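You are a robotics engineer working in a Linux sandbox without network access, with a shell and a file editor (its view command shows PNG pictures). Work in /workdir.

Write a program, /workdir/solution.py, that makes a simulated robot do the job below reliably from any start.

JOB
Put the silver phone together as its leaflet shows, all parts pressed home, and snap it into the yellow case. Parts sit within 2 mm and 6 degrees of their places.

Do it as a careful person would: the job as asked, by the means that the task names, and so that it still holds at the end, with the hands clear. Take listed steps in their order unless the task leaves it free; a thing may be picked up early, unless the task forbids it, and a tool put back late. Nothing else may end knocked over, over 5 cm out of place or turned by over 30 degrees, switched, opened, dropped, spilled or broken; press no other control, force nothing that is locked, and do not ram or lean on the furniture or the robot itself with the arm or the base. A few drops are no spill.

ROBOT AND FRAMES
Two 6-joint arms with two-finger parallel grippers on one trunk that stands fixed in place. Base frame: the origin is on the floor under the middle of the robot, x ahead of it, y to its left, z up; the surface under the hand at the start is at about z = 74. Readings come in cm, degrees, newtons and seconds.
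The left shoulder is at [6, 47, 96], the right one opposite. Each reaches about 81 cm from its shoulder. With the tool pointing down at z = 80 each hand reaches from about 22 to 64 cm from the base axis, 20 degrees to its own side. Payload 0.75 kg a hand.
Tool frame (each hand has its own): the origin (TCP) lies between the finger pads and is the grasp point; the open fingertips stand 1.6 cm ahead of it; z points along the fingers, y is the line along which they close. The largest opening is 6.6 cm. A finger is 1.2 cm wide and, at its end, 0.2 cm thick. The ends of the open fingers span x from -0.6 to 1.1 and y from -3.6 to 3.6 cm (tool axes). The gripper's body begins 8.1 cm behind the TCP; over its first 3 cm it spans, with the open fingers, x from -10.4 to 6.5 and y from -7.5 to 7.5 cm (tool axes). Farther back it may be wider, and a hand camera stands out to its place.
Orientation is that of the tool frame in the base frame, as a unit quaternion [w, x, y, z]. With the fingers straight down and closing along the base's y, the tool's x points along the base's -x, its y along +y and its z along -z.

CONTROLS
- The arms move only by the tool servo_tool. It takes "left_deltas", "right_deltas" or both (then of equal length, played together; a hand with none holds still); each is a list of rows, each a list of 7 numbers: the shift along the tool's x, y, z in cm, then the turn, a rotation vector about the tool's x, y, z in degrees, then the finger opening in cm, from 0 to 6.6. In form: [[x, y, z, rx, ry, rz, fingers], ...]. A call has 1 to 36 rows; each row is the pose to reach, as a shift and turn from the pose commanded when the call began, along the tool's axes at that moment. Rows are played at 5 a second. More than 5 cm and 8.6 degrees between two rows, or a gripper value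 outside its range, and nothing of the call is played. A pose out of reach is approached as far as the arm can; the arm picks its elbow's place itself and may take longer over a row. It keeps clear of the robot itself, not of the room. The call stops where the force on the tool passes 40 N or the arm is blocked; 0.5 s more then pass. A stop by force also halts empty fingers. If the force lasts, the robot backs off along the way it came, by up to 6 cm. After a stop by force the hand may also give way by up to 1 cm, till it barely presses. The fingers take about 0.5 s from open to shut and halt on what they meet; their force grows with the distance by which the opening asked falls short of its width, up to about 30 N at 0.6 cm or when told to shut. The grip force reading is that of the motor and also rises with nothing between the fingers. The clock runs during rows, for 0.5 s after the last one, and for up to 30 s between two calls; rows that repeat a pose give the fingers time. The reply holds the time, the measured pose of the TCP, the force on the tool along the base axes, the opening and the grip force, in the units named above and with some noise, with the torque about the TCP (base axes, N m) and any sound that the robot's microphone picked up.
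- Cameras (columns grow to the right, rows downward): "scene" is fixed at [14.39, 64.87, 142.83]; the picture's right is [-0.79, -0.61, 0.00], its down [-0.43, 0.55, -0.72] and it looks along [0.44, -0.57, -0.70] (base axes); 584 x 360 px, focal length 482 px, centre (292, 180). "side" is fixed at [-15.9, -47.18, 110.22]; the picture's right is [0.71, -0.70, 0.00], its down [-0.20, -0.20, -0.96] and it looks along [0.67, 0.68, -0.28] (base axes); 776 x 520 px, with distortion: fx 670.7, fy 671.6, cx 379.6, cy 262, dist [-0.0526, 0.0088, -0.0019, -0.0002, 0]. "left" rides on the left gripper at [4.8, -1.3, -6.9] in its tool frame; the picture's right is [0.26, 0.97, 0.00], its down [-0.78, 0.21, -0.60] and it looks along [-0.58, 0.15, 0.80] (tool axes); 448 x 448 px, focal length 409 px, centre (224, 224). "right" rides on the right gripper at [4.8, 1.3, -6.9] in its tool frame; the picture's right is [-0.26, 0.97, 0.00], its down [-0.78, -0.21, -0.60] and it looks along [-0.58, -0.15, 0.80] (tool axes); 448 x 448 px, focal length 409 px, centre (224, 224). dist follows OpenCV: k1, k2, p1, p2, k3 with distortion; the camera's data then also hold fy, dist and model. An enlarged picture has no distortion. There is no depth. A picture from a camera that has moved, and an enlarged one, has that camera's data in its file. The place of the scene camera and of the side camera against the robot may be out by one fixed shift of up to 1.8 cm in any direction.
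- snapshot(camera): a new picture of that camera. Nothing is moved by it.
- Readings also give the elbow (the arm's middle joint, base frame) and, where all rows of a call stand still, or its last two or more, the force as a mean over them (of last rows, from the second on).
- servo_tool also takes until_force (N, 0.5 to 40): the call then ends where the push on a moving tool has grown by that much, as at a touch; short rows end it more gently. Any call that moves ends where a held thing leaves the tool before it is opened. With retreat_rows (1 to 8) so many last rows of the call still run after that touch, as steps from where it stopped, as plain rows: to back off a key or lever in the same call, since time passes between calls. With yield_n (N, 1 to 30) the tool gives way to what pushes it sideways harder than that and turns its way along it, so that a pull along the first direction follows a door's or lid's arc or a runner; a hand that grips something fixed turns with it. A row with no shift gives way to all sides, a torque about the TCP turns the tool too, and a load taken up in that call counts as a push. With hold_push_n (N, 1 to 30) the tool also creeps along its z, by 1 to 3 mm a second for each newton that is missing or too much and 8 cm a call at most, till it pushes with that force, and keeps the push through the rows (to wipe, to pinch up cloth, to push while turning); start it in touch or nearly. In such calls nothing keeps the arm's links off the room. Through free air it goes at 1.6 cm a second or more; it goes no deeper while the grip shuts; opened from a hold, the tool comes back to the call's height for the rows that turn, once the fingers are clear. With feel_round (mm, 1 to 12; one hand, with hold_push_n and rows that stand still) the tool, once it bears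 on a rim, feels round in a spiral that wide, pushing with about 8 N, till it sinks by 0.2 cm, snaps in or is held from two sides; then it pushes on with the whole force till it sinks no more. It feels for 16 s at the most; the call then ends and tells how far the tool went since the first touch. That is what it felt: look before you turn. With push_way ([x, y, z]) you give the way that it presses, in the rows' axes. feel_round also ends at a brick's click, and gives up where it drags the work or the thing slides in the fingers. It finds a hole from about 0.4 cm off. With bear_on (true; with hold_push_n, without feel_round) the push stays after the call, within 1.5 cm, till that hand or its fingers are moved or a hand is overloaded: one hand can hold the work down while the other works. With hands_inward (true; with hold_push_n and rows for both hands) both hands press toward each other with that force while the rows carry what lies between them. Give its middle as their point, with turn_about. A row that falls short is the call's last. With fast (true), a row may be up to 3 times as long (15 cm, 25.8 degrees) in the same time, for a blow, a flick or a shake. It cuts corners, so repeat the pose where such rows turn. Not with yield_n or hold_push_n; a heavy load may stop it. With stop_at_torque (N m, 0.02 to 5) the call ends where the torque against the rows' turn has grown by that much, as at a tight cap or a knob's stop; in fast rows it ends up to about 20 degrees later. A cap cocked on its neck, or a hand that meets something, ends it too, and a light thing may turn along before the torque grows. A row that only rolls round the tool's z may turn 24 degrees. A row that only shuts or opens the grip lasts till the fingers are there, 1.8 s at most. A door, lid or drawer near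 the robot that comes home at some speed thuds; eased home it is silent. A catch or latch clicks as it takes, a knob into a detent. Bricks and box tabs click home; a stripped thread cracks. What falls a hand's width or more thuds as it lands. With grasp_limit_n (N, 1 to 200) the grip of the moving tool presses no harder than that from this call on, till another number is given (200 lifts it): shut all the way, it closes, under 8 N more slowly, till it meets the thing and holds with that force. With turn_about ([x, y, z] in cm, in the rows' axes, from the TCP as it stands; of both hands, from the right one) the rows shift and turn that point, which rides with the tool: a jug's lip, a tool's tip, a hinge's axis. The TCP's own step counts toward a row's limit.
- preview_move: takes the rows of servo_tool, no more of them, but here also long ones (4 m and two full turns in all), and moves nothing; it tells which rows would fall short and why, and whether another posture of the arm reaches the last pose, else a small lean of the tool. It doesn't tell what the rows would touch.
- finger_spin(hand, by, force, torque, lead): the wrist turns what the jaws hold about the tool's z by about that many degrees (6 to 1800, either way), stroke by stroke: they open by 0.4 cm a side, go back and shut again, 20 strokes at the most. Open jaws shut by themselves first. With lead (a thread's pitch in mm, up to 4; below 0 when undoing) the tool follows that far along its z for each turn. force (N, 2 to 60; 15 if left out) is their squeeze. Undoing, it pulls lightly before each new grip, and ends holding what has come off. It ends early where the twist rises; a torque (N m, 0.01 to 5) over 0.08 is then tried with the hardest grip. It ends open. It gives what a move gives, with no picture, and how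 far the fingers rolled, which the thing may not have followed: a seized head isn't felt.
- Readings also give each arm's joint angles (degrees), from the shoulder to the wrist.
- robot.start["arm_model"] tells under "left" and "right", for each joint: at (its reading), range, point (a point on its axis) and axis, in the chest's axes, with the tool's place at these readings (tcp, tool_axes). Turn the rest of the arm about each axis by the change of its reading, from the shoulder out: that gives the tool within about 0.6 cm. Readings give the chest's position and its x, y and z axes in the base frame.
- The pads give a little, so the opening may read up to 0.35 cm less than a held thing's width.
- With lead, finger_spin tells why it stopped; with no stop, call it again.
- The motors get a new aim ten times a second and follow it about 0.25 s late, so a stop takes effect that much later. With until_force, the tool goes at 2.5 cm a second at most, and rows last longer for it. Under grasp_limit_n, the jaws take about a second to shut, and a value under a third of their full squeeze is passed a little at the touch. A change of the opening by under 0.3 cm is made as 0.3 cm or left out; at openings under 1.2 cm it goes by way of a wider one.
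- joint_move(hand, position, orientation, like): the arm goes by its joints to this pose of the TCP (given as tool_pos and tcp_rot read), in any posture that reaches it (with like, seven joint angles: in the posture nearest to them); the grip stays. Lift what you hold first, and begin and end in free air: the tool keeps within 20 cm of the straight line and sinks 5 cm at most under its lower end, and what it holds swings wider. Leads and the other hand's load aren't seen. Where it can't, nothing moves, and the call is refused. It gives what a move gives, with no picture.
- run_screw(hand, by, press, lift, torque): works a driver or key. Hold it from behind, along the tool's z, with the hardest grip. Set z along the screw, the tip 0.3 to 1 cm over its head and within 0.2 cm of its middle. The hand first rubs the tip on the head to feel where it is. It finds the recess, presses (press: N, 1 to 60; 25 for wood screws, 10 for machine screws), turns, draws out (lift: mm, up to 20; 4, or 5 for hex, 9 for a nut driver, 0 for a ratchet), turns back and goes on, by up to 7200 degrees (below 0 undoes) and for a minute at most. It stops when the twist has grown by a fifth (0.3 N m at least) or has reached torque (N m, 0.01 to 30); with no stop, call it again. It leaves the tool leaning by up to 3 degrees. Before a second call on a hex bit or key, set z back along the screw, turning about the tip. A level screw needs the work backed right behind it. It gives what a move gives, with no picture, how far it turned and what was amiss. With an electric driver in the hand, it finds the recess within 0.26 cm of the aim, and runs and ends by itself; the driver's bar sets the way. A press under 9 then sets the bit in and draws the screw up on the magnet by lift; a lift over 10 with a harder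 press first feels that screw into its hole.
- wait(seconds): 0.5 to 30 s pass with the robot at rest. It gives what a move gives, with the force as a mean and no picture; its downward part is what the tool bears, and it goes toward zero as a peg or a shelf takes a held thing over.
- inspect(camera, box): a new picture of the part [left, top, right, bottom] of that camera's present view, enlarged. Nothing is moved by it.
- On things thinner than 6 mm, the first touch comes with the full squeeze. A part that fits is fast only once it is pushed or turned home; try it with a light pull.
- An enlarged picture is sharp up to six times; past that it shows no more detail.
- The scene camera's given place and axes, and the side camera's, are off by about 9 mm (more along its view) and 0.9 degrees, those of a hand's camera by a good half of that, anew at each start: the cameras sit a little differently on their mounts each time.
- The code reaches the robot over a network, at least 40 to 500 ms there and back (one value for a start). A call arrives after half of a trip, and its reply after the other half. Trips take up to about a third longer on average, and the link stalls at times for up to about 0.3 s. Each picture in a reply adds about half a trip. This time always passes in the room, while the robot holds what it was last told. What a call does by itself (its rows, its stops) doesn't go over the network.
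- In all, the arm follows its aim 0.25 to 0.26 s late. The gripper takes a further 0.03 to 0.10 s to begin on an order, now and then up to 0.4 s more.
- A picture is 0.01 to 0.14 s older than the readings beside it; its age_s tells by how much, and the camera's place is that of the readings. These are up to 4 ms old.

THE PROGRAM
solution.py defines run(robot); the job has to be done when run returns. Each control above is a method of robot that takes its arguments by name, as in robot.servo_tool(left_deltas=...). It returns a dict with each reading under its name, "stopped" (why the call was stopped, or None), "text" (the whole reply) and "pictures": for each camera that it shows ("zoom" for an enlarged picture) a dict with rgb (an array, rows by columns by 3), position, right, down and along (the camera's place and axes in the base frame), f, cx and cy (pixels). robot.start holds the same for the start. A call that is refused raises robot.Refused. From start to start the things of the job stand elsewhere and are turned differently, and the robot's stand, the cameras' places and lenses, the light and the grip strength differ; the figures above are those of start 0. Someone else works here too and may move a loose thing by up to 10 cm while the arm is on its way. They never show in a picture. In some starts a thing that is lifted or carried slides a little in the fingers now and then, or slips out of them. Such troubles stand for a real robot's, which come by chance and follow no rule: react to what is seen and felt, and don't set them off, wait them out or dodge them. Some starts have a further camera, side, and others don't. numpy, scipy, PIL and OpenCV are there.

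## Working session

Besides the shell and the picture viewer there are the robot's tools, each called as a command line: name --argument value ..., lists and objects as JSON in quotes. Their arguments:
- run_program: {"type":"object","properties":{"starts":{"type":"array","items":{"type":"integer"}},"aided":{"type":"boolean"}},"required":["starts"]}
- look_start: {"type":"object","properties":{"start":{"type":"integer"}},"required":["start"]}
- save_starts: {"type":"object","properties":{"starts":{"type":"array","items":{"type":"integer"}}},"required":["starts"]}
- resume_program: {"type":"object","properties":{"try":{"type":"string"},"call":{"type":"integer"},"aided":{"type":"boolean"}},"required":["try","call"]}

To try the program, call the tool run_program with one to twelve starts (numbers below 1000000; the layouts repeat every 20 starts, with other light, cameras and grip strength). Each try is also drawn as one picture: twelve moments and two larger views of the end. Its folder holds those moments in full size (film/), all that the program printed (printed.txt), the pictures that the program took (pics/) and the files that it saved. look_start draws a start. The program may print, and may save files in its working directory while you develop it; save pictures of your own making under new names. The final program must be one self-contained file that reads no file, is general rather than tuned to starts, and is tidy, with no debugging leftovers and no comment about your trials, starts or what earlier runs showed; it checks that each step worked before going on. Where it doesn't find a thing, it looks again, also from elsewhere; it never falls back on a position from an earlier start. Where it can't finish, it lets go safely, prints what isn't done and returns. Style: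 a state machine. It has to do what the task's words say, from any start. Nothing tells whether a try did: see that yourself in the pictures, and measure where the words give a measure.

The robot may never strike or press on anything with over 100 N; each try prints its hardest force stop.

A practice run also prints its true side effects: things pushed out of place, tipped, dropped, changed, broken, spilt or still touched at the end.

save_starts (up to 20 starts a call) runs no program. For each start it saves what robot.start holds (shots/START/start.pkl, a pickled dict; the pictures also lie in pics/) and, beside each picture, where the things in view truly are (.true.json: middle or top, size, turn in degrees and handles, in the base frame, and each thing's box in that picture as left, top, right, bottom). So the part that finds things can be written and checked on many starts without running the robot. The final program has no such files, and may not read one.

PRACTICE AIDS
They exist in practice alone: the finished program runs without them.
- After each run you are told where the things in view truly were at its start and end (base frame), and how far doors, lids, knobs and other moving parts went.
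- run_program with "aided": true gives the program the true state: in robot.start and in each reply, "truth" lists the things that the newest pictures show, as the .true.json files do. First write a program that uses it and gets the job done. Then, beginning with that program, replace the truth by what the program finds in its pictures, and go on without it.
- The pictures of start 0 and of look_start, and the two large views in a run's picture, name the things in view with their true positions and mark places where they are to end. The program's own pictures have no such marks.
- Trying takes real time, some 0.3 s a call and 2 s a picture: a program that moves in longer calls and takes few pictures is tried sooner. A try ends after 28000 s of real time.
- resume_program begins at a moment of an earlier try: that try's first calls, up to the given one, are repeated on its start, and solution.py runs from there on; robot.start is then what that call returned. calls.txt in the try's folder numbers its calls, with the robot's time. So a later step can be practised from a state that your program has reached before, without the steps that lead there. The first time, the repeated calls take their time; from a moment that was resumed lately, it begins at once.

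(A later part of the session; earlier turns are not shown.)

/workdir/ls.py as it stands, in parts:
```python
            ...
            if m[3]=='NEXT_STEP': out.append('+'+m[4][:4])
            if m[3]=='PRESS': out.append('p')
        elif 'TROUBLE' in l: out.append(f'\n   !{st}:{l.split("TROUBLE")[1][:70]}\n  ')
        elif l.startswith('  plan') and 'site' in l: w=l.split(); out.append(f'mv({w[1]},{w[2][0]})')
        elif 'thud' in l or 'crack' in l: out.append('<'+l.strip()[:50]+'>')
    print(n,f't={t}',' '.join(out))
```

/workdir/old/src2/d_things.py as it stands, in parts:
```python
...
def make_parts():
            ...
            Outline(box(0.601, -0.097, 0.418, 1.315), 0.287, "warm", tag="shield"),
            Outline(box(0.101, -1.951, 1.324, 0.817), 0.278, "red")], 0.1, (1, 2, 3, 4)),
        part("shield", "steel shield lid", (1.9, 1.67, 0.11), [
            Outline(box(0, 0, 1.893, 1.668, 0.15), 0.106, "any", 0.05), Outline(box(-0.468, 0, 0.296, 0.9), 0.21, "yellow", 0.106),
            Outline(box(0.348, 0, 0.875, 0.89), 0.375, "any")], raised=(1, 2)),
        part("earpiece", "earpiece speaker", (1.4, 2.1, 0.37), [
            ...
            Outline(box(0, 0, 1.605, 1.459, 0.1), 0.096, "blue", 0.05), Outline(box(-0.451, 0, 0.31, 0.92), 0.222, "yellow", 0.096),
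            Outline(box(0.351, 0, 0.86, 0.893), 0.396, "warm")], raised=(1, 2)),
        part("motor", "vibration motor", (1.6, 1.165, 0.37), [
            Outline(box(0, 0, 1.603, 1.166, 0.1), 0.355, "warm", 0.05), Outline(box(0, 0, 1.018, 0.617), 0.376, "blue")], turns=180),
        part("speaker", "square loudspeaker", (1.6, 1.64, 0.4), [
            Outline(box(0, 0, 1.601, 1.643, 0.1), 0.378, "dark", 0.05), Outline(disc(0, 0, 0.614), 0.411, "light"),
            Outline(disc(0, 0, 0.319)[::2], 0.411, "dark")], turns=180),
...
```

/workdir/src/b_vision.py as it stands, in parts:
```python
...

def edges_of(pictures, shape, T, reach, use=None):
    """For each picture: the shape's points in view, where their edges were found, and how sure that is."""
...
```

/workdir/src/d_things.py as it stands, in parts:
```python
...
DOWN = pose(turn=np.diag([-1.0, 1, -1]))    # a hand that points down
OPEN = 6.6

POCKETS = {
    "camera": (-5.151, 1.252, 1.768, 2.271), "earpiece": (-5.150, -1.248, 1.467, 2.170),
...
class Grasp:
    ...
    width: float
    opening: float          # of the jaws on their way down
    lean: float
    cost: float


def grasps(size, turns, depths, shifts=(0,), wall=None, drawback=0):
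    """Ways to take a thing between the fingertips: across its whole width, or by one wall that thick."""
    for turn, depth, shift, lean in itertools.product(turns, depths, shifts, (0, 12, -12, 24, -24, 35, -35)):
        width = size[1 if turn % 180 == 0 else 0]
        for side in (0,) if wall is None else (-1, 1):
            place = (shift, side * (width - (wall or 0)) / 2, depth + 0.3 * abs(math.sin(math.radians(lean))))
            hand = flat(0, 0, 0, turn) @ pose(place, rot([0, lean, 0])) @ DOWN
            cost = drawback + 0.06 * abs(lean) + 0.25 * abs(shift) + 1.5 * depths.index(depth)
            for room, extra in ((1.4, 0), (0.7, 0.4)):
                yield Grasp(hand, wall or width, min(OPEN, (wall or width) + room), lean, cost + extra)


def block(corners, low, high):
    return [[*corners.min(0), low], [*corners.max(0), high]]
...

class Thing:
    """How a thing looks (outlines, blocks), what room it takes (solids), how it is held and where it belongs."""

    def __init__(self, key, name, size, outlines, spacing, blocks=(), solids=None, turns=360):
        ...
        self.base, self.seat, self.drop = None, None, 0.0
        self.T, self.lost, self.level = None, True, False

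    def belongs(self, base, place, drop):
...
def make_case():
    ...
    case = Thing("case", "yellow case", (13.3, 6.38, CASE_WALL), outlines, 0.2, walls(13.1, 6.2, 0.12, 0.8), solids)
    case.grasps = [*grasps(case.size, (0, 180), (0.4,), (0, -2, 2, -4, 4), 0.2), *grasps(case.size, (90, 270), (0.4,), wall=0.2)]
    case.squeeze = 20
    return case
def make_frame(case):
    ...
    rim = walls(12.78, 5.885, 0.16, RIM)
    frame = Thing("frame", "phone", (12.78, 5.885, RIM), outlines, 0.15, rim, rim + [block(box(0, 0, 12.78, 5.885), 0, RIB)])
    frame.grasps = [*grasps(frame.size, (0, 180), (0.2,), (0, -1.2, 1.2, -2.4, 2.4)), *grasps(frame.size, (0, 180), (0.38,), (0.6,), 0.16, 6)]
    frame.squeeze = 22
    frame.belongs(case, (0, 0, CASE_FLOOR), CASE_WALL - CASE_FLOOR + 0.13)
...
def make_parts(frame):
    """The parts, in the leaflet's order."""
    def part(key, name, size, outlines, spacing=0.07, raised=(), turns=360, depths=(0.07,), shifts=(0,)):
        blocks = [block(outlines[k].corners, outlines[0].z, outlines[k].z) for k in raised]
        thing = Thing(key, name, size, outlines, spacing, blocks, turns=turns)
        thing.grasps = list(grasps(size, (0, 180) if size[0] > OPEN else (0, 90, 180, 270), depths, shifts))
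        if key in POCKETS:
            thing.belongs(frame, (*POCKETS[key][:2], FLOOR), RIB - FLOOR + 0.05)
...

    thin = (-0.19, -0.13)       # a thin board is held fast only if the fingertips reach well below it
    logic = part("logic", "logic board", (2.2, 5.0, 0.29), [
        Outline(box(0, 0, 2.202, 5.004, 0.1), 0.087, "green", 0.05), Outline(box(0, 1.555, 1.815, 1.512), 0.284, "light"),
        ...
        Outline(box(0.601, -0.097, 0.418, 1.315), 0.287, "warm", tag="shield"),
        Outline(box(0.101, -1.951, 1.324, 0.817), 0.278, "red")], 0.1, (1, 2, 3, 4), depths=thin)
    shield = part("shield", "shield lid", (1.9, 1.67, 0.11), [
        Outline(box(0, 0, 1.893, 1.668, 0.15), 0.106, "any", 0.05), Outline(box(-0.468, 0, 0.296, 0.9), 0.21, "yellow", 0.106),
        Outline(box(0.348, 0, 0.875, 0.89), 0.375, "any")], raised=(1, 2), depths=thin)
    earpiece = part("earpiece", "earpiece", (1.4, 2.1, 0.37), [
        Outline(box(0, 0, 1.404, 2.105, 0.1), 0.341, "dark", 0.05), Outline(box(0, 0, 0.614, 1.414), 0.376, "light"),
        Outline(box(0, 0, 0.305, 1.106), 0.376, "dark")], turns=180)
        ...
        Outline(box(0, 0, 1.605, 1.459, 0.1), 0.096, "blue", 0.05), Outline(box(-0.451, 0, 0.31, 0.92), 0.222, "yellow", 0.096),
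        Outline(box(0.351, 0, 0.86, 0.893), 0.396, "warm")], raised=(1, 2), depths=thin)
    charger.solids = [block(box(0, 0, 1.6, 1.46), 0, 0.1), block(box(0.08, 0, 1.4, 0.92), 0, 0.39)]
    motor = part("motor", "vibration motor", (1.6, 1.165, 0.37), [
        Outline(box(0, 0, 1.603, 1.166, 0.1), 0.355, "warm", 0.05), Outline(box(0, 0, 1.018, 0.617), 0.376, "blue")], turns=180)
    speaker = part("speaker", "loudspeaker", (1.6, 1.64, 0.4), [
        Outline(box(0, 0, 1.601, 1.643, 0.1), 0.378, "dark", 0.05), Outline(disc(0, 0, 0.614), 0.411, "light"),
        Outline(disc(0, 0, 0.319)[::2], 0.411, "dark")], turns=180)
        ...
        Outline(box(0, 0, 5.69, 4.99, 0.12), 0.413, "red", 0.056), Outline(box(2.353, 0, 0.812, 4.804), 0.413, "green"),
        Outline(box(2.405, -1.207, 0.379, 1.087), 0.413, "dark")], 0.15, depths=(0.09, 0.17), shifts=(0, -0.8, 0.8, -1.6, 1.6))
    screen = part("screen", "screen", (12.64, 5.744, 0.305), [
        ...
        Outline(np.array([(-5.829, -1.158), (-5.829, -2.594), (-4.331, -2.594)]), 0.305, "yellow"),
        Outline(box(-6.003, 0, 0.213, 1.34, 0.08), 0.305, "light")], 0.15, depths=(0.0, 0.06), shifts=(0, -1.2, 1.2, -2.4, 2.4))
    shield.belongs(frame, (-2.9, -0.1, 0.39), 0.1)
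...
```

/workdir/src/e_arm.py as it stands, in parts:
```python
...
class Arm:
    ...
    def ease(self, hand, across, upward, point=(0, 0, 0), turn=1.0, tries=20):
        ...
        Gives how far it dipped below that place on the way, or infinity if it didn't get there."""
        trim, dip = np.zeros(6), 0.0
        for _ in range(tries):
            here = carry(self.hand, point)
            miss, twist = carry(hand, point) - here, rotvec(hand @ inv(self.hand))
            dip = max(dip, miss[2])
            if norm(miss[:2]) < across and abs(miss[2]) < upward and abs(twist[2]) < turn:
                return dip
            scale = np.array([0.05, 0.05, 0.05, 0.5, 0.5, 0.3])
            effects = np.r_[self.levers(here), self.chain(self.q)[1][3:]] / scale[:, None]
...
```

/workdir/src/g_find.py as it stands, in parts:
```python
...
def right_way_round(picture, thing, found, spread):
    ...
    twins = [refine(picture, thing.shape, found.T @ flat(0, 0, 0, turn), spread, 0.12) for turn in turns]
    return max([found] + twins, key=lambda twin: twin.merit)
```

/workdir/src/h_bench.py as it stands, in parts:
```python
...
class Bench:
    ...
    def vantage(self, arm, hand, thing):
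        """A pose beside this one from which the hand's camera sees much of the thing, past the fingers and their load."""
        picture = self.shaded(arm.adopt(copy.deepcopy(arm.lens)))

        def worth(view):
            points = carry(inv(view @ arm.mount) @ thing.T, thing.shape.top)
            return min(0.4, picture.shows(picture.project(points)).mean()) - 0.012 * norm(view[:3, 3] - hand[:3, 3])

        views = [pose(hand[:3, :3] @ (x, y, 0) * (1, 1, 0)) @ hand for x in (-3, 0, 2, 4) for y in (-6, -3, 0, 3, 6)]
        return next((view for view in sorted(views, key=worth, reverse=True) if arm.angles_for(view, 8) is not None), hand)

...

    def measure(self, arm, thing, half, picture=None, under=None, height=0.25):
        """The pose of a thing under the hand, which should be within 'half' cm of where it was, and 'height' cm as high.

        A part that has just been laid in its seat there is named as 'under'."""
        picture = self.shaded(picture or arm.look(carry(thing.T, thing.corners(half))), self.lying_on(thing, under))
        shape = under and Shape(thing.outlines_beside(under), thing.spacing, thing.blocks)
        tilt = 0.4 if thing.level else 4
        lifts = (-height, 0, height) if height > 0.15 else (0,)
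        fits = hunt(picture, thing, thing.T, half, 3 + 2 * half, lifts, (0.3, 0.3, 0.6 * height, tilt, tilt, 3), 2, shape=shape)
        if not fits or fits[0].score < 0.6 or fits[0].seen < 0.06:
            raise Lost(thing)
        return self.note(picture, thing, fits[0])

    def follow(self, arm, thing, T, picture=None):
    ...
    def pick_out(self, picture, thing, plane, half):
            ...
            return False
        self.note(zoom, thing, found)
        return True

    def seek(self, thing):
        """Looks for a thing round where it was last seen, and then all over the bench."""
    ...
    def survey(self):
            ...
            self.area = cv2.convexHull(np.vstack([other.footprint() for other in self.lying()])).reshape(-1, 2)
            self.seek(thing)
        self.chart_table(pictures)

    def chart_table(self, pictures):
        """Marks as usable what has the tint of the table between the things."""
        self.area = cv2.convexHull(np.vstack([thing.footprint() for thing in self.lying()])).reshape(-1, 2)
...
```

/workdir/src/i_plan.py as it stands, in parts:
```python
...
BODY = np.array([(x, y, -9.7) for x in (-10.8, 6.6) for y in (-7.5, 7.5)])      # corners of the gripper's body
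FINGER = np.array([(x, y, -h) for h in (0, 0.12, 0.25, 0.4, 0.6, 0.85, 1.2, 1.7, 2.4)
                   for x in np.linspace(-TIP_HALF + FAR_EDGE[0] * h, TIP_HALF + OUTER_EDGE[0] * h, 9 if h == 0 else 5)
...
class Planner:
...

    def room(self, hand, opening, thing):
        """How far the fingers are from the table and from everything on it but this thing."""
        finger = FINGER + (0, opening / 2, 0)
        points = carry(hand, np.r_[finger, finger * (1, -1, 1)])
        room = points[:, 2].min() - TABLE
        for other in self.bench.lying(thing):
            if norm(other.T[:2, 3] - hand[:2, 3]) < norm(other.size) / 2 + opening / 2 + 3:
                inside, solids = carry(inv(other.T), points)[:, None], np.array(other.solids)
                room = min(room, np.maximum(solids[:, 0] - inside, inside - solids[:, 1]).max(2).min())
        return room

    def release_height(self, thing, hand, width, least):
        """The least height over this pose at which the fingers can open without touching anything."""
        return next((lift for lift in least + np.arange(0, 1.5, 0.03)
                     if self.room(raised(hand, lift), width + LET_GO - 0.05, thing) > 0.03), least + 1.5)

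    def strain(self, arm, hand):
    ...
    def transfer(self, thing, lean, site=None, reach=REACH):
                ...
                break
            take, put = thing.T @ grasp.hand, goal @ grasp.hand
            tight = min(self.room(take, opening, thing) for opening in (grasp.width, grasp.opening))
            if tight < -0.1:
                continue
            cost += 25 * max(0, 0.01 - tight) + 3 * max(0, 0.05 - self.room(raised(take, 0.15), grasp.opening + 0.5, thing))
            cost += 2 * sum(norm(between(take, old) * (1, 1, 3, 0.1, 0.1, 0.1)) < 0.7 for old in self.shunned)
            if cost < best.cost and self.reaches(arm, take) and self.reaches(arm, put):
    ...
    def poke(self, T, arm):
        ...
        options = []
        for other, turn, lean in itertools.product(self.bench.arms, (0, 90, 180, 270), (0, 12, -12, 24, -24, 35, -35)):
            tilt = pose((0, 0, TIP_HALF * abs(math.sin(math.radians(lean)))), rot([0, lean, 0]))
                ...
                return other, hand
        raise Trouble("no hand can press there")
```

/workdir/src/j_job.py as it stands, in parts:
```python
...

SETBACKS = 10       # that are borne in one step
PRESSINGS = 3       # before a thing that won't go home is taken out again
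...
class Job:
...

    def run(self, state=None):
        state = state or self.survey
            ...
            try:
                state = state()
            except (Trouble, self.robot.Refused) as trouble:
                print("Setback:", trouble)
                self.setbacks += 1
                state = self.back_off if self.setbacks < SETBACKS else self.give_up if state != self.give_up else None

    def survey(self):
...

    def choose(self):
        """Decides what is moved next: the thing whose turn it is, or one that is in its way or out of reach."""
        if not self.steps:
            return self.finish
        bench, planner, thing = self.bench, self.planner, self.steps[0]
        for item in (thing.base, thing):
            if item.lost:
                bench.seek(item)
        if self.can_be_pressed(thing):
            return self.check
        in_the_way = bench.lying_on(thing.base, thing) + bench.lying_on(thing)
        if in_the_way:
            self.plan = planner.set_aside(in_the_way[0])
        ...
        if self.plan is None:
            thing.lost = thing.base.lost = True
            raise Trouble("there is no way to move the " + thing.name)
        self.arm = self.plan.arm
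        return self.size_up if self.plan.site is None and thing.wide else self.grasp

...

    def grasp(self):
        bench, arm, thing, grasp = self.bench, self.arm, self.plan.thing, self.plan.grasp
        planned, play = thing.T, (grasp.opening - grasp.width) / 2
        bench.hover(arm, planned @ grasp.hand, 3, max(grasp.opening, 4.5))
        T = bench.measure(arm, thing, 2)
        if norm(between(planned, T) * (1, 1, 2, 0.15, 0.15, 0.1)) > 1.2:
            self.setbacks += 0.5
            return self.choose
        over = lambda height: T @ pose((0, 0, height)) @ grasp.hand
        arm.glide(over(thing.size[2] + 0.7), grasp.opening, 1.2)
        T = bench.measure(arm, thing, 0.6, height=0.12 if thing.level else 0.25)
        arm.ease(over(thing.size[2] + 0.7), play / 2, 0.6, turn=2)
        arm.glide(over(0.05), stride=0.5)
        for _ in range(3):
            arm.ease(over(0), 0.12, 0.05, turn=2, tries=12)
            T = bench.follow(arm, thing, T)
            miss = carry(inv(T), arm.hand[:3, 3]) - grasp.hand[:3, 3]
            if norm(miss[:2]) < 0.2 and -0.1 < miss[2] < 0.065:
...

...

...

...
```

```bash
cd /workdir && cp -r src old/src_ctx6 && cat > e1.py <<'P'
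from ed import sub
# ---- things
sub('d_things.py','''    opening: float          # of the jaws on their way down
    lean: float
    cost: float


def grasps(size, turns, depths, shifts=(0,), wall=None, drawback=0):
    """Ways to take a thing between the fingertips: across its whole width, or by one wall that thick."""
    for turn, depth, shift, lean in itertools.product(turns, depths, shifts, (0, 12, -12, 24, -24, 35, -35)):
        width = size[1 if turn % 180 == 0 else 0]
        for side in (0,) if wall is None else (-1, 1):
            place = (shift, side * (width - (wall or 0)) / 2, depth + 0.3 * abs(math.sin(math.radians(lean))))
            hand = flat(0, 0, 0, turn) @ pose(place, rot([0, lean, 0])) @ DOWN
            cost = drawback + 0.06 * abs(lean) + 0.25 * abs(shift) + 1.5 * depths.index(depth)
            for room, extra in ((1.4, 0), (0.7, 0.4)):
                yield Grasp(hand, wall or width, min(OPEN, (wall or width) + room), lean, cost + extra)
''','''    opening: float          # of the jaws on their way down
    lean: float
    bite: float             # how far the fingertips reach down the sides
    cost: float


def grasps(outline, turns, bite, shifts=(0,), wall=None, drawback=0):
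    """Ways to take a block with this outline between the fingertips: across its whole width, or by one wall that thick."""
    middle, size = outline.corners.mean(0), np.ptp(outline.corners, axis=0)
    for turn, shift, lean in itertools.product(turns, shifts, LEANS):
        width = size[1 if turn % 180 == 0 else 0]
        for side in (0,) if wall is None else (-1, 1):
            place = (shift, side * (width - (wall or 0)) / 2, 0.3 * abs(math.sin(math.radians(lean))) - bite)
            hand = flat(*middle, outline.z, turn) @ pose(place, rot([0, lean, 0])) @ DOWN
            cost = drawback + 0.06 * abs(lean) + 0.25 * abs(shift)
            for room, extra in ((1.4, 0), (0.7, 0.4), (0.3, 1.5)):
                yield Grasp(hand, wall or width, min(OPEN, (wall or width) + room), lean, bite, cost + extra)
''')
sub('d_things.py','OPEN = 6.6\n','OPEN = 6.6\nLEANS = (0, 12, -12, 24, -24, 35, -35)\n')
sub('d_things.py','''class Thing:
''','''def ribs(sx, sy):
    """The frame's inside, but for its pockets."""
    xs = sorted({-sx / 2, sx / 2, *[round(x + side * w / 2, 1) for x, _, w, _ in POCKETS.values() for side in (-1, 1)]})
    for a, b in zip(xs, xs[1:]):
        cuts = [y + side * h / 2 for x, y, w, h in POCKETS.values() if abs(a + b - 2 * x) < w for side in (-1, 1)]
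        ys = sorted([-sy / 2, sy / 2, *cuts])
        yield from ([[a, c, 0], [b, d, RIB]] for c, d in zip(ys[::2], ys[1::2]))


class Thing:
''')
sub('d_things.py','''    case.grasps = [*grasps(case.size, (0, 180), (0.4,), (0, -2, 2, -4, 4), 0.2), *grasps(case.size, (90, 270), (0.4,), wall=0.2)]
''','''    case.grasps = [*grasps(outlines[0], (0, 180), 0.42, (0, -2, 2, -4, 4), 0.2), *grasps(outlines[0], (90, 270), 0.42, wall=0.2)]
''')
sub('d_things.py','''    frame = Thing("frame", "phone", (12.78, 5.885, RIM), outlines, 0.15, rim, rim + [block(box(0, 0, 12.78, 5.885), 0, RIB)])
    frame.grasps = [*grasps(frame.size, (0, 180), (0.2,), (0, -1.2, 1.2, -2.4, 2.4)), *grasps(frame.size, (0, 180), (0.38,), (0.6,), 0.16, 6)]
''','''    solids = [*rim, *ribs(12.78, 5.885), block(outlines[-1].corners, 0, FLOOR)]
    frame = Thing("frame", "phone", (12.78, 5.885, RIM), outlines, 0.15, rim, solids)
    frame.grasps = [*grasps(outlines[-1], (0, 180), 0.43, (0, -1.2, 1.2, -2.4, 2.4)), *grasps(outlines[-1], (0, 180), 0.25, (0.6,), 0.16, 6)]
''')
sub('d_things.py','''raised=(), turns=360, depths=(0.07,), shifts=(0,)):
''','''raised=(), turns=360, bite=0.29, shifts=(0, -0.3, 0.3)):
''')
sub('d_things.py','''        thing.grasps = list(grasps(size, (0, 180) if size[0] > OPEN else (0, 90, 180, 270), depths, shifts))
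''','''        thing.grasps = list(grasps(outlines[0], (0, 180) if size[0] > OPEN else (0, 90, 180, 270), bite, shifts))
''')
sub('d_things.py','''    thin = (-0.19, -0.13)       # a thin board is held fast only if the fingertips reach well below it
''','')
sub('d_things.py','0.1, (1, 2, 3, 4), depths=thin)','0.1, (1, 2, 3, 4))')
sub('d_things.py','''0.375, "any")], raised=(1, 2), depths=thin)''','''0.375, "any")], raised=(1, 2))''')
sub('d_things.py','''0.396, "warm")], raised=(1, 2), depths=thin)
    charger.solids = [block(box(0, 0, 1.6, 1.46), 0, 0.1), block(box(0.08, 0, 1.4, 0.92), 0, 0.39)]
''','''0.396, "warm")], raised=(1, 2))
    for board, handle in ((logic, logic.outlines[1]), (charger, charger.outlines[2])):
        board.solids = [block(o.corners, 0, o.z) for o in board.outlines]
        board.grasps += grasps(handle, (0, 90, 180, 270), handle.z - board.outlines[0].z - 0.02, drawback=3)
''')
sub('d_things.py','0.15, depths=(0.09, 0.17), shifts=','0.15, bite=0.32, shifts=')
sub('d_things.py','0.15, depths=(0.0, 0.06), shifts=','0.15, shifts=')
sub('d_things.py','''        self.T, self.lost, self.level = None, True, False
''','''        self.T, self.lost, self.level, self.half_seen = None, True, False, False
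''')
# ---- arm
sub('e_arm.py','''        trim, dip = np.zeros(6), 0.0
        for _ in range(tries):
            here = carry(self.hand, point)
            miss, twist = carry(hand, point) - here, rotvec(hand @ inv(self.hand))
            dip = max(dip, miss[2])
            if norm(miss[:2]) < across and abs(miss[2]) < upward and abs(twist[2]) < turn:
                return dip
''','''        trim, lows = np.zeros(6), []
        for _ in range(tries):
            here = carry(self.hand, point)
            miss, twist = carry(hand, point) - here, rotvec(hand @ inv(self.hand))
            lows.append(miss[2])
            if norm(miss[:2]) < across and abs(miss[2]) < upward and abs(twist[2]) < turn:
                return max(lows)
            if len(lows) > 4 and max(lows[-4:]) < -0.13 and lows[-1] < lows[-4] + 0.1:      # it stands on something
                break
''')
# ---- find
sub('g_find.py','''    return max([found] + twins, key=lambda twin: twin.merit)
''','''    as_before = lambda twin: thing.T is not None and not thing.half_seen and abs(yaw_of(inv(thing.T) @ camera_of(picture) @ twin.T)) < 45
    return max([found] + twins, key=lambda twin: twin.merit + 0.04 * as_before(twin))
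''')
# ---- planner
sub('i_plan.py','''    def room(self, hand, opening, thing):
        """How far the fingers are from the table and from everything on it but this thing."""
        finger = FINGER + (0, opening / 2, 0)
        points = carry(hand, np.r_[finger, finger * (1, -1, 1)])
        room = points[:, 2].min() - TABLE
        for other in self.bench.lying(thing):
            if norm(other.T[:2, 3] - hand[:2, 3]) < norm(other.size) / 2 + opening / 2 + 3:
                inside, solids = carry(inv(other.T), points)[:, None], np.array(other.solids)
                room = min(room, np.maximum(solids[:, 0] - inside, inside - solids[:, 1]).max(2).min())
        return room

    def release_height(self, thing, hand, width, least):
        """The least height over this pose at which the fingers can open without touching anything."""
        return next((lift for lift in least + np.arange(0, 1.5, 0.03)
                     if self.room(raised(hand, lift), width + LET_GO - 0.05, thing) > 0.03), least + 1.5)
''','''    def clearance(self, hand, width, opening, thing, margin, brush=0.0):
        """How high the fingers stay, as they close, over whatever lies within the margin of them, this thing apart.

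        Their slanting backs may push things aside by 'brush' cm."""
        tips = [FINGER[FINGER[:, 2] == 0] + (0, y, 0) for y in np.arange(width / 2, opening / 2, 0.25)]
        finger = np.vstack([*tips, FINGER + (0, opening / 2, 0)])
        margins = np.tile(np.interp(-finger[:, 2], (0, 0.25), (margin, margin - brush)), 2)[:, None, None]
        points = carry(hand, np.r_[finger, finger * (1, -1, 1)])
        least = points[:, 2].min() - TABLE
        for other in self.bench.lying(thing):
            if norm(other.T[:2, 3] - hand[:2, 3]) < norm(other.size) / 2 + opening / 2 + 3:
                inside, solids = carry(inv(other.T), points)[:, None], np.array(other.solids)
                over = (np.maximum(solids[:, 0] - inside, inside - solids[:, 1]) < margins)[..., :2].all(2)
                least = min(least, np.where(over, inside[..., 2] - solids[:, 1, 2], np.inf).min())
        return least

    def release_height(self, thing, hand, width, least):
        """The least height over this pose at which the fingers can open without touching anything."""
        return float(np.clip(0.03 - self.clearance(hand, width, width + LET_GO - 0.05, thing, 0.04), least, least + 1.5))
''')
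sub('i_plan.py','''            take, put = thing.T @ grasp.hand, goal @ grasp.hand
            tight = min(self.room(take, opening, thing) for opening in (grasp.width, grasp.opening))
            if tight < -0.1:
                continue
            cost += 25 * max(0, 0.01 - tight) + 3 * max(0, 0.05 - self.room(raised(take, 0.15), grasp.opening + 0.5, thing))
''','''            lift = max(0, 0.04 - self.clearance(thing.T @ grasp.hand, grasp.width, grasp.opening, thing, 0.06, 0.12))
            if lift > grasp.bite - 0.03:
                continue
            grasp = replace(grasp, hand=raised(grasp.hand, lift), bite=grasp.bite - lift)
            take, put = thing.T @ grasp.hand, goal @ grasp.hand
            cost += np.interp(grasp.bite, (0.03, 0.12, 0.18, 0.23, 0.28, 0.4), (16, 8, 4, 1.5, 0.3, 0))
            cost += 3 * np.clip(-0.1 - self.clearance(take, grasp.width, grasp.opening, thing, 0.25), 0, 0.3)
''')
sub('i_plan.py','(0, 90, 180, 270), (0, 12, -12, 24, -24, 35, -35)):','(0, 90, 180, 270), LEANS):')
sub('i_plan.py','''FINGER = np.array([(x, y, -h) for h in (0, 0.12, 0.25, 0.4, 0.6, 0.85, 1.2, 1.7, 2.4)''','''FINGER = np.array([(x, y, -h) for h in (0, 0.08, 0.16, 0.25, 0.4, 0.6, 0.85, 1.2, 1.7, 2.4)''')
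P
python3 e1.py; cat t8.py | head -60
```

```text
# offline planning check on true layouts
from tr import *
def world(n):
    class R: start=pickle.load(open(f'/workdir/shots/{n}/start.pkl','rb')); Refused=KeyError
    job=Job(R); b=job.bench; TR=truth_of(n); by={t['name']:t for t in TR}
    for t in b.loose:
        if NAMES[t.key] in by: t.T=truthT(by[NAMES[t.key]]); t.lost=False; t.level=True
        else: print(n,'no truth',t.key)
    for bd,t in zip(b.boards,[t for t in TR if t['name']=='square parts board']): bd.T=flat(*t['centre'][:2],TABLE,t['yaw']); bd.lost=False
    for t in b.parts:
        if not t.lost and t.T[2,3]>75.2: r=make_riser(t.size); r.T=flat(*t.T[:2,3],TABLE+BOARD_TOP,yaw_of(t.T)); r.lost=False; b.risers.append(r)
    b.area=cv2.convexHull(np.vstack([o.footprint() for o in b.lying()])).reshape(-1,2); b.usable=cells_in(b.area)|((GRID[...,0]>b.frame.T[0,3]-10)&(GRID[...,0]<b.area[:,0].max()+2)&(GRID[...,1]>b.area[:,1].min()-3)&(GRID[...,1]<b.area[:,1].max()+3)); return job
if __name__=='__main__':
  for n in map(int,sys.argv[1:]):
    job=world(n); b=job.bench; out=[]; t0=time.time()
    for _ in range(25):
        if not job.steps: break
        if job.steps[0].lost: job.steps.pop(0); continue
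        try: Job.choose.plain(job)
        except Trouble as e: out.append('FAIL '+str(e)); break
        p=job.plan; st=f"{p.arm.stretch(p.thing.T@p.grasp.hand):.0f}>{p.arm.stretch(p.goal@p.grasp.hand):.0f}"
        out.append(f"{p.thing.key[:4]}:{p.arm.side[0]}{abs(p.grasp.lean) or ''} {st}"+('' if p.site is None else f'@({p.site[0,3]:.0f},{p.site[1,3]:.0f},{yaw_of(p.site):.0f})'))
        p.thing.T=p.goal
        if p.site is None: t=job.steps.pop(0); t.base.take_in(t); b.loose.remove(t); job.seat_brought=False
        else: job.seat_brought=p.thing is job.steps[0].base
    print(n,' | '.join(out),f'{time.time()-t0:.0f}s')
```

```bash
cd /workdir && cat > e2.py <<'P'
from ed import sub
sub('d_things.py','Outline(box(0, 0, 1.404, 2.105, 0.1), 0.341, "dark", 0.05), Outline(box(0, 0, 0.614, 1.414), 0.376, "light"),','Outline(box(0, 0, 1.404, 2.105, 0.1), 0.341, "dark", 0.05, weight=0.3), Outline(box(0, 0, 0.614, 1.414), 0.376, "light"),')
sub('d_things.py','Outline(box(0, 0, 1.601, 1.643, 0.1), 0.378, "dark", 0.05), Outline(disc(0, 0, 0.614), 0.411, "light"),','Outline(box(0, 0, 1.601, 1.643, 0.1), 0.378, "dark", 0.05, weight=0.3), Outline(disc(0, 0, 0.614), 0.411, "light"),')
# ---- bench
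sub('h_bench.py','''        def worth(view):
            points = carry(inv(view @ arm.mount) @ thing.T, thing.shape.top)
            return min(0.4, picture.shows(picture.project(points)).mean()) - 0.012 * norm(view[:3, 3] - hand[:3, 3])

        views = [pose(hand[:3, :3] @ (x, y, 0) * (1, 1, 0)) @ hand for x in (-3, 0, 2, 4) for y in (-6, -3, 0, 3, 6)]
''','''        facing = thing.shape.out[:, :2] ** 2

        def worth(view):
            shown = picture.shows(picture.project(carry(inv(view @ arm.mount) @ thing.T, thing.shape.top)))
            return min(0.4, *(shown @ facing / facing.sum(0))) - 0.012 * norm(view[:3, 3] - hand[:3, 3])

        views = [pose(hand[:3, :3] @ (x, y, 0) * (1, 1, 0)) @ hand for x in (-3, 0, 2, 4, 7) for y in (-6, -3, 0, 3, 6)]
''')
sub('h_bench.py','''        picture = self.shaded(arm.adopt(copy.deepcopy(arm.lens)))

        facing''','''        picture = self.shaded(arm.adopt(copy.deepcopy(arm.lens)))
        facing''')
sub('h_bench.py','''    def measure(self, arm, thing, half, picture=None, under=None, height=0.25):
        """The pose of a thing under the hand, which should be within 'half' cm of where it was, and 'height' cm as high.

        A part that has just been laid in its seat there is named as 'under'."""
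        picture = self.shaded(picture or arm.look(carry(thing.T, thing.corners(half))), self.lying_on(thing, under))
        shape = under and Shape(thing.outlines_beside(under), thing.spacing, thing.blocks)
        tilt = 0.4 if thing.level else 4
        lifts = (-height, 0, height) if height > 0.15 else (0,)
        fits = hunt(picture, thing, thing.T, half, 3 + 2 * half, lifts, (0.3, 0.3, 0.6 * height, tilt, tilt, 3), 2, shape=shape)
        if not fits or fits[0].score < 0.6 or fits[0].seen < 0.06:
            raise Lost(thing)
        return self.note(picture, thing, fits[0])
''','''    def match(self, picture, thing, half, height, under=None):
        """The fit of a thing that should be within 'half' cm of where it was, and within 'height' cm as high.

        A part that has been laid in its seat there is named as 'under'."""
        picture = self.shaded(picture, self.lying_on(thing, under))
        shape = thing.shape if under is None else Shape(thing.outlines_beside(under), thing.spacing, thing.blocks)
        tilt = 0.4 if thing.level else 4
        lifts, spread = (-height, 0, height) if height > 0.15 else (0,), (0.3, 0.3, 0.6 * height, tilt, tilt, 3)
        unmoved = refine(picture, shape, inv(camera_of(picture)) @ thing.T, spread, 0.2)
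        fits = hunt(picture, thing, thing.T, half, 3 + 2 * half, lifts, spread, 2, shape=shape)
        found = max([unmoved, *fits], key=lambda f: f.merit + 0.02 * (f is unmoved))
        if found.score < 0.6 or found.seen < 0.06:
            raise Lost(thing)
        return found

    def measure(self, arm, thing, half, picture=None, under=None, height=0.25):
        """The pose of a thing under the hand."""
        picture = picture or arm.look(carry(thing.T, thing.corners(half)))
        return self.note(picture, thing, self.match(picture, thing, half, height, under))

    def measure_in_seat(self, arm, thing):
        """The pose of a thing's seat, and a fit of the thing that is given in the seat's axes."""
        base, lie = thing.base, inv(thing.base.T) @ thing.T
        picture = arm.look(carry(thing.T, thing.corners(2)))
        T = self.measure(arm, base, 1, picture, thing) if base.outlines_beside(thing) else base.T
        thing.T = T @ lie
        found = self.match(picture, thing, 1, 0.12)
        return T @ thing.seat, replace(found, T=inv(T @ thing.seat) @ self.note(picture, thing, found))
''')
sub('h_bench.py','''        self.note(zoom, thing, found)
        return True
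''','''        self.note(zoom, thing, found)
        thing.half_seen = False
        return True
''')
sub('h_bench.py','''            self.seek(thing)
        self.chart_table(pictures)
''','''            self.seek(thing)
        for thing in (self.battery, self.case, self.frame):
            thing.half_seen = bool(self.lying_on(thing))
        self.chart_table(pictures)
''')
sub('b_vision.py','''def edges_of(pictures''','''def fuse(first, second):
    """The pose that best agrees with two fits, which are given in the same axes."""
    pull = first.pull + second.pull + second.info @ between(first.T, second.T)
    return nudge(first.T, np.linalg.solve(first.info + second.info + np.diag([4, 4, 4, 0.01, 0.01, 0.01]), pull))


def edges_of(pictures''')
sub('i_plan.py','''        raise Trouble("no hand can press there")''','''        raise Trouble("no hand can press there")

    def other_side(self, arm, hand):
        """This pose, turned about the fingers as far as the arm allows."""
        turned = [hand @ flat(0, 0, 0, side * turn) for turn in (150, 120, 90, 60, 30) for side in (1, -1)]
        return next((view for view in turned if self.strain(arm, view) < 0.8 and self.reaches(arm, view)), hand)''')
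P
python3 e2.py; python3 - <<'P'
import re
s=open('/workdir/src/j_job.py').read()
a=s.index('SETBACKS = 10'); b=s.index('    def run(self')
s=s[:a]+'''SETBACKS = 12       # that are borne in one step
PRESSINGS = 3       # before a thing that won't go home is taken out again
SLIDES = 2          # before a thing that lies askew in its seat is lifted out
PUSHES = (13, 20, 26)       # newtons with which a part is pressed, one after the other until it snaps in


class Job:
    """Each state is a method that does its share of the work and gives the next state."""

    def __init__(self, robot):
        self.robot, self.bench = robot, Bench(robot)
        self.planner = Planner(self.bench)
        self.steps = [*self.bench.parts, self.bench.frame]      # the things that have yet to go into their seats
        self.plan, self.origin = None, None
        self.arm = self.bench.arms[0]
        self.setbacks, self.seat_brought, self.pressings, self.slides = 0, False, 0, 0
        self.pressed, self.flush = False, False     # whether the thing has been pressed as it lies, and how far that went
        self.seat, self.lie = None, None    # the present step's seat as last seen; the thing's pose in it, until it is touched

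'''+s[b:]
a=s.index('    def choose(self'); b=s.index('        in_the_way =')
s=s[:a]+'''    def choose(self):
        """Decides what is moved next: the thing whose turn it is, or one that is in its way or out of reach."""
        if not self.steps:
            return self.finish
        bench, planner, thing = self.bench, self.planner, self.steps[0]
        for item in bench.loose:
            needed = item in (thing, thing.base)
            if item.lost and (needed or item.T is not None) or needed and item.half_seen and not bench.lying_on(item):
                bench.seek(item)
        if self.lie is None and thing in bench.lying_on(thing.base):
            return self.check
'''+s[b:]
s=s.replace('''            thing.lost = thing.base.lost = True
''','''            thing.lost, thing.base.lost, self.lie = True, True, None
''')
s=s.replace('''        return self.size_up if self.plan.site is None and thing.wide else self.grasp''','''        return self.size_up if self.plan.site is None and thing.wide and self.lie is None else self.grasp''')
a=s.index('    def grasp(self'); b=s.index('    def holding(self')
s=s[:a]+'''    def grasp(self):
        bench, arm, thing, grasp = self.bench, self.arm, self.plan.thing, self.plan.grasp
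        lie, self.lie = self.lie if thing is self.steps[0] else None, None
        mark, offset = (thing, np.eye(4)) if lie is None or thing.wide else (thing.base, thing.seat @ lie)      # what the camera goes by
        planned, play = thing.T, (grasp.opening - grasp.width) / 2
        bench.hover(arm, planned @ grasp.hand, 3, max(grasp.opening, 4.5))
        T = bench.measure(arm, mark, 2) @ offset
        if norm(between(planned, T) * (1, 1, 2, 0.15, 0.15, 0.1)) > 1.2 or bench.lying_on(thing):
            self.setbacks += 0.5
            return self.choose
        over = lambda height: raised(T @ grasp.hand, height)
        arm.glide(over(thing.size[2] + 0.7), grasp.opening, 1.2)
        T = bench.measure(arm, mark, 0.6, height=0.12 if mark.level else 0.25) @ offset
        if play > 0.3:
            arm.ease(over(thing.size[2] + 0.7), play / 2, 0.6, turn=2)
            arm.glide(over(0.05), stride=0.5)
        else:
            arm.glide(over(grasp.bite + 0.4), stride=0.5)
            arm.ease(over(grasp.bite + 0.25), 0.05, 0.1)
        for _ in range(3):
            arm.ease(over(0), min(0.12, play / 2), 0.05, turn=2, tries=12)
            T = bench.follow(arm, mark, T @ inv(offset)) @ offset
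            miss = arm.hand[:3, 3] - over(0)[:3, 3]
            beside = norm(miss[:2]) < 0.2 and -0.1 < miss[2] < 0.065
            if beside or miss[2] > 0.25:
                break
        self.planner.shunned.append(over(0))
        if not beside:
            raise Trouble("the fingers can't get beside the " + thing.name)
        arm.load, arm.held = thing, pose((0, between(over(0), arm.hand)[1], 0)) @ inv(arm.hand) @ T
        if lie is not None and self.plan.site is None and self.slides < SLIDES and self.one_edge_in(lie):
            return self.slide(T @ inv(lie), lie)
        self.origin = T
        arm.jaws(min(grasp.opening, grasp.width + 0.4))
        arm.jaws(0, grasp_limit_n=thing.squeeze)
        if not self.holding():
            raise Trouble("the fingers missed the " + thing.name)
        arm.glide(over(1.5), stride=0.8)
        bench.rise(arm)
        self.look_at_load(0.25)
        self.planner.shunned.pop()
        return self.lower

    @staticmethod
    def one_edge_in(lie):
        return norm(lie[:2, 3]) < 0.5 and lie[2, 3] < 0.22 and abs(yaw_of(lie)) < 6 and tilt_of(lie) < 16

    def slide(self, seat, lie):
        """Pinches a thing that has one edge in its seat, and slides it downhill against the far wall, so that it drops in."""
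        arm, thing = self.arm, self.arm.load
        self.slides += 1
        downhill = np.clip(lie[:2, 2] * thing.size[:2] / (RIB - FLOOR) - lie[:2, 3] / 0.1, -1, 1)
        goal = seat @ flat(*0.08 * downhill, 0, -yaw_of(lie)) @ pose((0, 0, lie[2, 3]), lie[:3, :3])
        arm.jaws(0, grasp_limit_n=4)
        arm.ease(goal @ inv(arm.held), 0.04, 0.06, arm.held[:3, 3], tries=10)
        self.let_go(goal)
        return self.check

'''+s[b:]
s=s.replace('''        self.let_go(goal, not seating)
        self.pressings = 0
        if seating:
''','''        self.let_go(raised(goal, 0.15 * seating), not seating)
        self.pressings = self.slides = 0
        if seating:
''')
s=s.replace("across, turn = (0.055, np.clip","across, turn = (0.055 if thing.snaps else 0.04, np.clip")
s=s.replace('''        arm.load = None
        self.bench.map.place''','''        arm.load, self.pressed = None, False
        self.bench.map.place''')
a=s.index('    def check(self'); b=s.index('    def next_step(self')
s=s[:a]+'''    def check(self):
        """Looks how the thing lies in or by its seat, from two sides if that is in doubt."""
        bench, thing = self.bench, self.steps[0]
        self.arm, hand = self.planner.poke(thing.T @ pose((0, 0, thing.size[2])), self.arm)
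        bench.hover(self.arm, hand, 2.5, OPEN)
        self.seat, found = bench.measure_in_seat(self.arm, thing)
        self.lie = found.T
        if any(arm.snapped for arm in bench.arms) and norm(self.lie[:2, 3]) < 0.4:
            return self.next_step
        if not self.pressed and self.pressable():
            return self.press
        if not thing.wide:
            bench.hover(self.arm, self.planner.other_side(self.arm, hand), 2.5)
            self.seat, second = bench.measure_in_seat(self.arm, thing)
            self.lie = fuse(found, second)
            thing.T = thing.base.T @ thing.seat @ self.lie
        seated = self.pressed and self.pressable() and norm(self.lie[:2, 3]) < 0.15 and (self.flush if thing.wide else self.lie[2, 3] < 0.06)
        if seated and thing.snaps and self.pressings < PRESSINGS:
            return self.press
        if seated:
            return self.next_step
        print("Not yet in its seat:", thing.name)
        self.setbacks += 0.5
        return self.choose

    def pressable(self):
        return norm(self.lie[:2, 3]) < 0.35 and self.lie[2, 3] < 0.6 and tilt_of(self.lie) < 18 and abs(yaw_of(self.lie)) < 6

    def press(self):
        """Presses the thing home, harder and harder if it is one that snaps in."""
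        thing = self.steps[0]
        self.pressings += 1
        self.pressed, self.flush, self.lie = True, True, None
        for along in (0, -4, 4) if thing.wide and self.pressings > 1 else (0,):
            arm, hand = self.planner.poke(self.seat @ pose((along, 0, thing.size[2])), self.arm)
            self.arm = arm
            self.bench.hover(arm, hand, 2.5, 0)
            arm.glide(raised(hand, 1.3), stride=1.2)
            arm.glide(raised(hand, 0.45), stride=0.5)
            arm.ease(raised(hand, 0.35), 0.1, 0.25, turn=5)
            for force in PUSHES if thing.snaps else PUSHES[:1]:
                low = arm.bear_down([(hand, share * (force + self.pressings)) for share in np.linspace(0, 1, 6)])
                if arm.snapped:
                    break
            self.flush &= low < hand[2, 3] + 0.11
            arm.glide(raised(hand, 2), stride=1)
            if arm.snapped:
                break
        thing.T = raised(thing.base.T @ thing.seat, 0.03)
        return self.check

'''+s[b:]
s=s.replace('''        self.setbacks, self.seat_brought, self.pressings, self.planner.shunned = 0, False, 0, []
''','''        self.setbacks, self.seat_brought, self.lie, self.planner.shunned = 0, False, None, []
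''')
s=s.replace('''        arm, thing = self.arm, self.arm.load
        if self.bench.area is None:''','''        arm, thing, self.lie = self.arm, self.arm.load, None
        if self.bench.area is None:''')
s=s.replace('''            thing.T, thing.lost, arm.load = arm.hand @ arm.held, True, None
''','''            thing.T, thing.lost, arm.load, self.pressed = arm.hand @ arm.held, True, None, False
''')
s=s.replace('''                state = state()
            except (Trouble, self.robot.Refused) as trouble:
                print("Setback:", trouble)
                self.setbacks += 1
                state = self.back_off if self.setbacks < SETBACKS else self.give_up if state != self.give_up else None
''','''                state = state()
            except (Trouble, self.robot.Refused) as trouble:
                print("Setback:", trouble)
                self.setbacks += 1
                state = self.back_off if self.setbacks < SETBACKS + 3 else None
''')
s=s.replace('''            return self.finish
        bench, planner, thing = self.bench, self.planner, self.steps[0]
''','''            return self.finish
        if self.setbacks >= SETBACKS:
            return self.give_up
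        bench, planner, thing = self.bench, self.planner, self.steps[0]
''')
s=s.replace('''            if self.setbacks % 3 == 0:
                self.plan = replace(self.plan, site=self.origin)
            return self.lower
''','''            self.fumbles += 1
            if self.fumbles > 2:
                self.plan = replace(self.plan, site=self.origin)
            return self.lower if self.setbacks < SETBACKS else self.give_up
''')
s=s.replace("        self.origin = T\n        arm.jaws(min","        self.origin, self.fumbles = T, 0\n        arm.jaws(min")
s=s.replace("self.setbacks, self.seat_brought, self.pressings, self.slides = 0, False, 0, 0","self.setbacks, self.fumbles, self.pressings, self.slides, self.seat_brought = 0, 0, 0, 0, False")
open('/workdir/src/j_job.py','w').write(s)
P
python3 - <<'P'
s=open('/workdir/tr.py').read()
a=s.index('_hunt=dev.hunt'); b=s.index('_follow=Bench.follow')
s=s[:a]+'''_match=Bench.match
def match(self,picture,thing,*a,**k):
    try: return _match(self,picture,thing,*a,**k)
    except Lost:
        p,sh,f=max(RF[-3:],key=lambda r:r[2].merit); log('  measure failed',thing.key,round(f.score,2),round(f.seen,2),tstr(thing))
        show(draw(p,sh,f.T,f.found,False,400),'LOST '+thing.key); raise
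Bench.match=match
def vec(T): return between(np.eye(4),T)
_fuse=dev.fuse
def fuse(a,b):
    T=_fuse(a,b); log('  FUSED',vec(a.T),vec(b.T),'=>',vec(T),tstr(J[0].steps[0])); return T
dev.fuse=fuse
'''+s[b:]
s=s.replace("lean {p.grasp.lean} cost","lean {p.grasp.lean} room {p.grasp.opening-p.grasp.width:.1f} bite {p.grasp.bite:.2f} cost")
s=s.replace("""                if l.startswith('heard')""","""                if l.startswith('heard')""")
s=s.replace("""            flush(f's{n:04d}_{name}_{key}')
""","""            flush(f's{n:04d}_{name}_{key}')
            if name=='check' and self.lie is not None: log('  LIE',key,vec(self.lie),'true tilt',(true(self.steps[0]) or {}).get('tilt'))
""")
s=s.replace("""    if CFG.get('run'):
        job,name""","""    if CFG.get('run'):
        if CFG.get('calls'): CFG['run'],CFG['call']=[(a,int(b)) for a,b in (x.split(':') for x in CFG['calls'].split(',')) if os.path.basename(os.getcwd()).split('_')[1]==a.split('_')[1]][0]
        job,name""")
open('/workdir/tr.py','w').write(s)
P
python3 t8.py 0 3 9 13 17 | cut -c1-420; rm -f log.txt ck_*.pkl
```

```text
0 fram:l 50>54@(30,-1,-86) | logi:l 46>51 | shie:l 44>51 | earp:l 33>48 | came:l 40>49 | char:r12 56>51 | moto:r 48>47 | spea:r 52>48 | batt:r12 56>49 | scre:r12 55>48 | fram:l12 48>55 2s
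3 fram:r 51>53@(32,-1,-90) | logi:l 50>52 | shie:l 47>52 | earp:l 37>49 | came:l 43>51 | char:r 41>48 | moto:r 37>47 | spea:r 38>49 | batt:l 53>55 | scre:r 46>53 | case:r24 53>37@(40,-14,-3) | fram:r 53>47 2s
9 fram:r 47>52@(30,-1,-80) | logi:l 56>51 | shie:l 54>51 | earp:l 43>48 | came:l 51>49 | char:r 39>48 | moto:r 39>47 | spea:r 39>49 | batt:l 52>55 | scre:r 47>52 | fram:r12 47>54 2s
13 fram:r12 39>47@(30,-6,-76) | logi:l 50>55 | shie:l 48>55 | earp:l 37>52 | came:l 45>53 | char:r 34>44 | moto:r 26>43 | spea:r 29>46 | FAIL there is no way to move the battery 14s
17 fram:r 48>51@(30,-2,-88) | logi:l 54>52 | shie:l 53>52 | earp:l 42>50 | came:l 50>51 | char:r 37>46 | moto:r 29>45 | spea:r 33>47 | batt:l12 31>55 | scre:r 39>51 | fram:r12 47>54 2s
```

```bash
cd /workdir && cat > t21.py <<'P'
from t8 import *
job=world(13); b=job.bench; p=job.planner; t=b.battery
print(pstr(t.T),[ (o.key,pstr(o.T)) for o in b.lying(t) if norm(o.T[:2,3]-t.T[:2,3])<9], [a.side for a in p.takers(t,35)])
for g in t.grasps[::3]:
    if g.lean==0: print(g.hand[:3,3],g.width,g.opening,round(p.clearance(t.T@g.hand,g.width,g.opening,t,.06,.12),2),[round(p.strain(a,t.T@g.hand),1) for a in b.arms])
P
python3 t21.py | head -12; grep -n "see battery" runs/047_start13/log.txt | head -3 | cut -c1-180; rm -f log.txt ck_*.pkl
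```

```text
(28.70,6.50,74.00) yaw 129.0 tilt 0.0 [('board', '(32.50,12.50,74.00) yaw -108.0 tilt 0.0'), ('riser', '(34.60,6.60,74.47) yaw -108.0 tilt 0.0'), ('logic', '(34.60,6.60,75.30) yaw -108.0 tilt 0.0')] ['left', 'right']
[0.   0.   0.09] 4.99 6.390000000000001 -0.38 [0.0, inf]
[-0.8   0.    0.09] 4.99 6.390000000000001 -0.69 [0.0, 1.7]
[0.8  0.   0.09] 4.99 6.390000000000001 -0.38 [0.0, inf]
[-1.6   0.    0.09] 4.99 6.390000000000001 -1.48 [0.0, 1.5]
[1.6  0.   0.09] 4.99 6.390000000000001 -0.38 [0.0, inf]
[0.   0.   0.09] 5.69 6.6 -0.38 [0.0, inf]
[-0.   -0.8   0.09] 5.69 6.6 -0.38 [0.0, inf]
[0.   0.8  0.09] 5.69 6.6 -0.38 [0.0, 1.5]
[-0.   -1.6   0.09] 5.69 6.6 -0.38 [0.0, inf]
[0.   1.6  0.09] 5.69 6.6 -0.38 [0.0, 1.1]
[0.   0.   0.09] 4.99 6.390000000000001 -0.38 [0.0, inf]
10:  [61] see battery s0.98 v1.00 (28.54,6.61,75.14) yaw 128.3 tilt 17.2 moved [-0.01  0.06  0.11 -1.09  3.03 -0.6 ] true [28.7, 6.5] z[74.0, 76.6] yaw 129.0 tilt 17
145:  [265] see battery s0.90 v0.84 (28.37,6.69,75.05) yaw 128.0 tilt 15.9 moved [ 0.26  0.07 -0.09  2.49 -1.46 -0.66] true [28.5, 6.6] z[74.0, 76.5] yaw 129.0 tilt 17
146:  [267] see battery s0.89 v0.97 (28.34,6.70,75.03) yaw 128.0 tilt 16.2 moved [ 0.02  0.02 -0.02 -0.44  0.13  0.08] true [28.5, 6.6] z[74.0, 76.5] yaw 129.0 tilt 17
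```

```bash
cd /workdir && python3 - <<'P'
s=open('tr.py').read()
s=s.replace('''    n=self.robot.n; m=lambda:''','''    job=J[0]; key=self.load and self.load.key
    if key in str(CFG.get('miss','')).split(',') and sys._getframe(1).f_code.co_name=='lower' and job.plan.site is None and key not in MISSED:
        rng=np.random.default_rng(int(abs(job.robot.start['left_tool_pos'][0])*1000)+len(key)*7+ord(key[0])+CFG.get('seed',0)); ang=rng.choice(8)*np.pi/4; d=rng.uniform(.12,.2)*np.array([np.cos(ang),np.sin(ang),0])
        hand=pose(job.seat[:3,:3]@d)@hand; MISSED.add(key); log('  MISS on purpose',key,d)
    n=self.robot.n; m=lambda:''')
s=s.replace("_ease=Arm.ease\n","_ease=Arm.ease; MISSED=set()\n")
open('tr.py','w').write(s)
s=open('ls.py').read()
s=s.replace("        elif 'TROUBLE' in l:","        elif 'MISS on' in l: out.append('M')\n        elif 'FUSED' in l: out.append('f')\n        elif 'TROUBLE' in l:")
s=s.replace("            if m[3]=='PRESS'","            if m[3]=='GRASP': out.append('g')\n            if m[3]=='PRESS'")
s=s.replace("' '.join(out))","''.join(o if len(o)==1 else ' '+o+' ' for o in out).replace('  ',' '))")
open('ls.py','w').write(s)
P
./rs.sh miss=earpiece,motor,speaker,camera until=battery setbacks=5 clock=1800
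```

```text
{'miss': 'earpiece,motor,speaker,camera', 'until': 'battery', 'setbacks': 5, 'clock': 1800}
```

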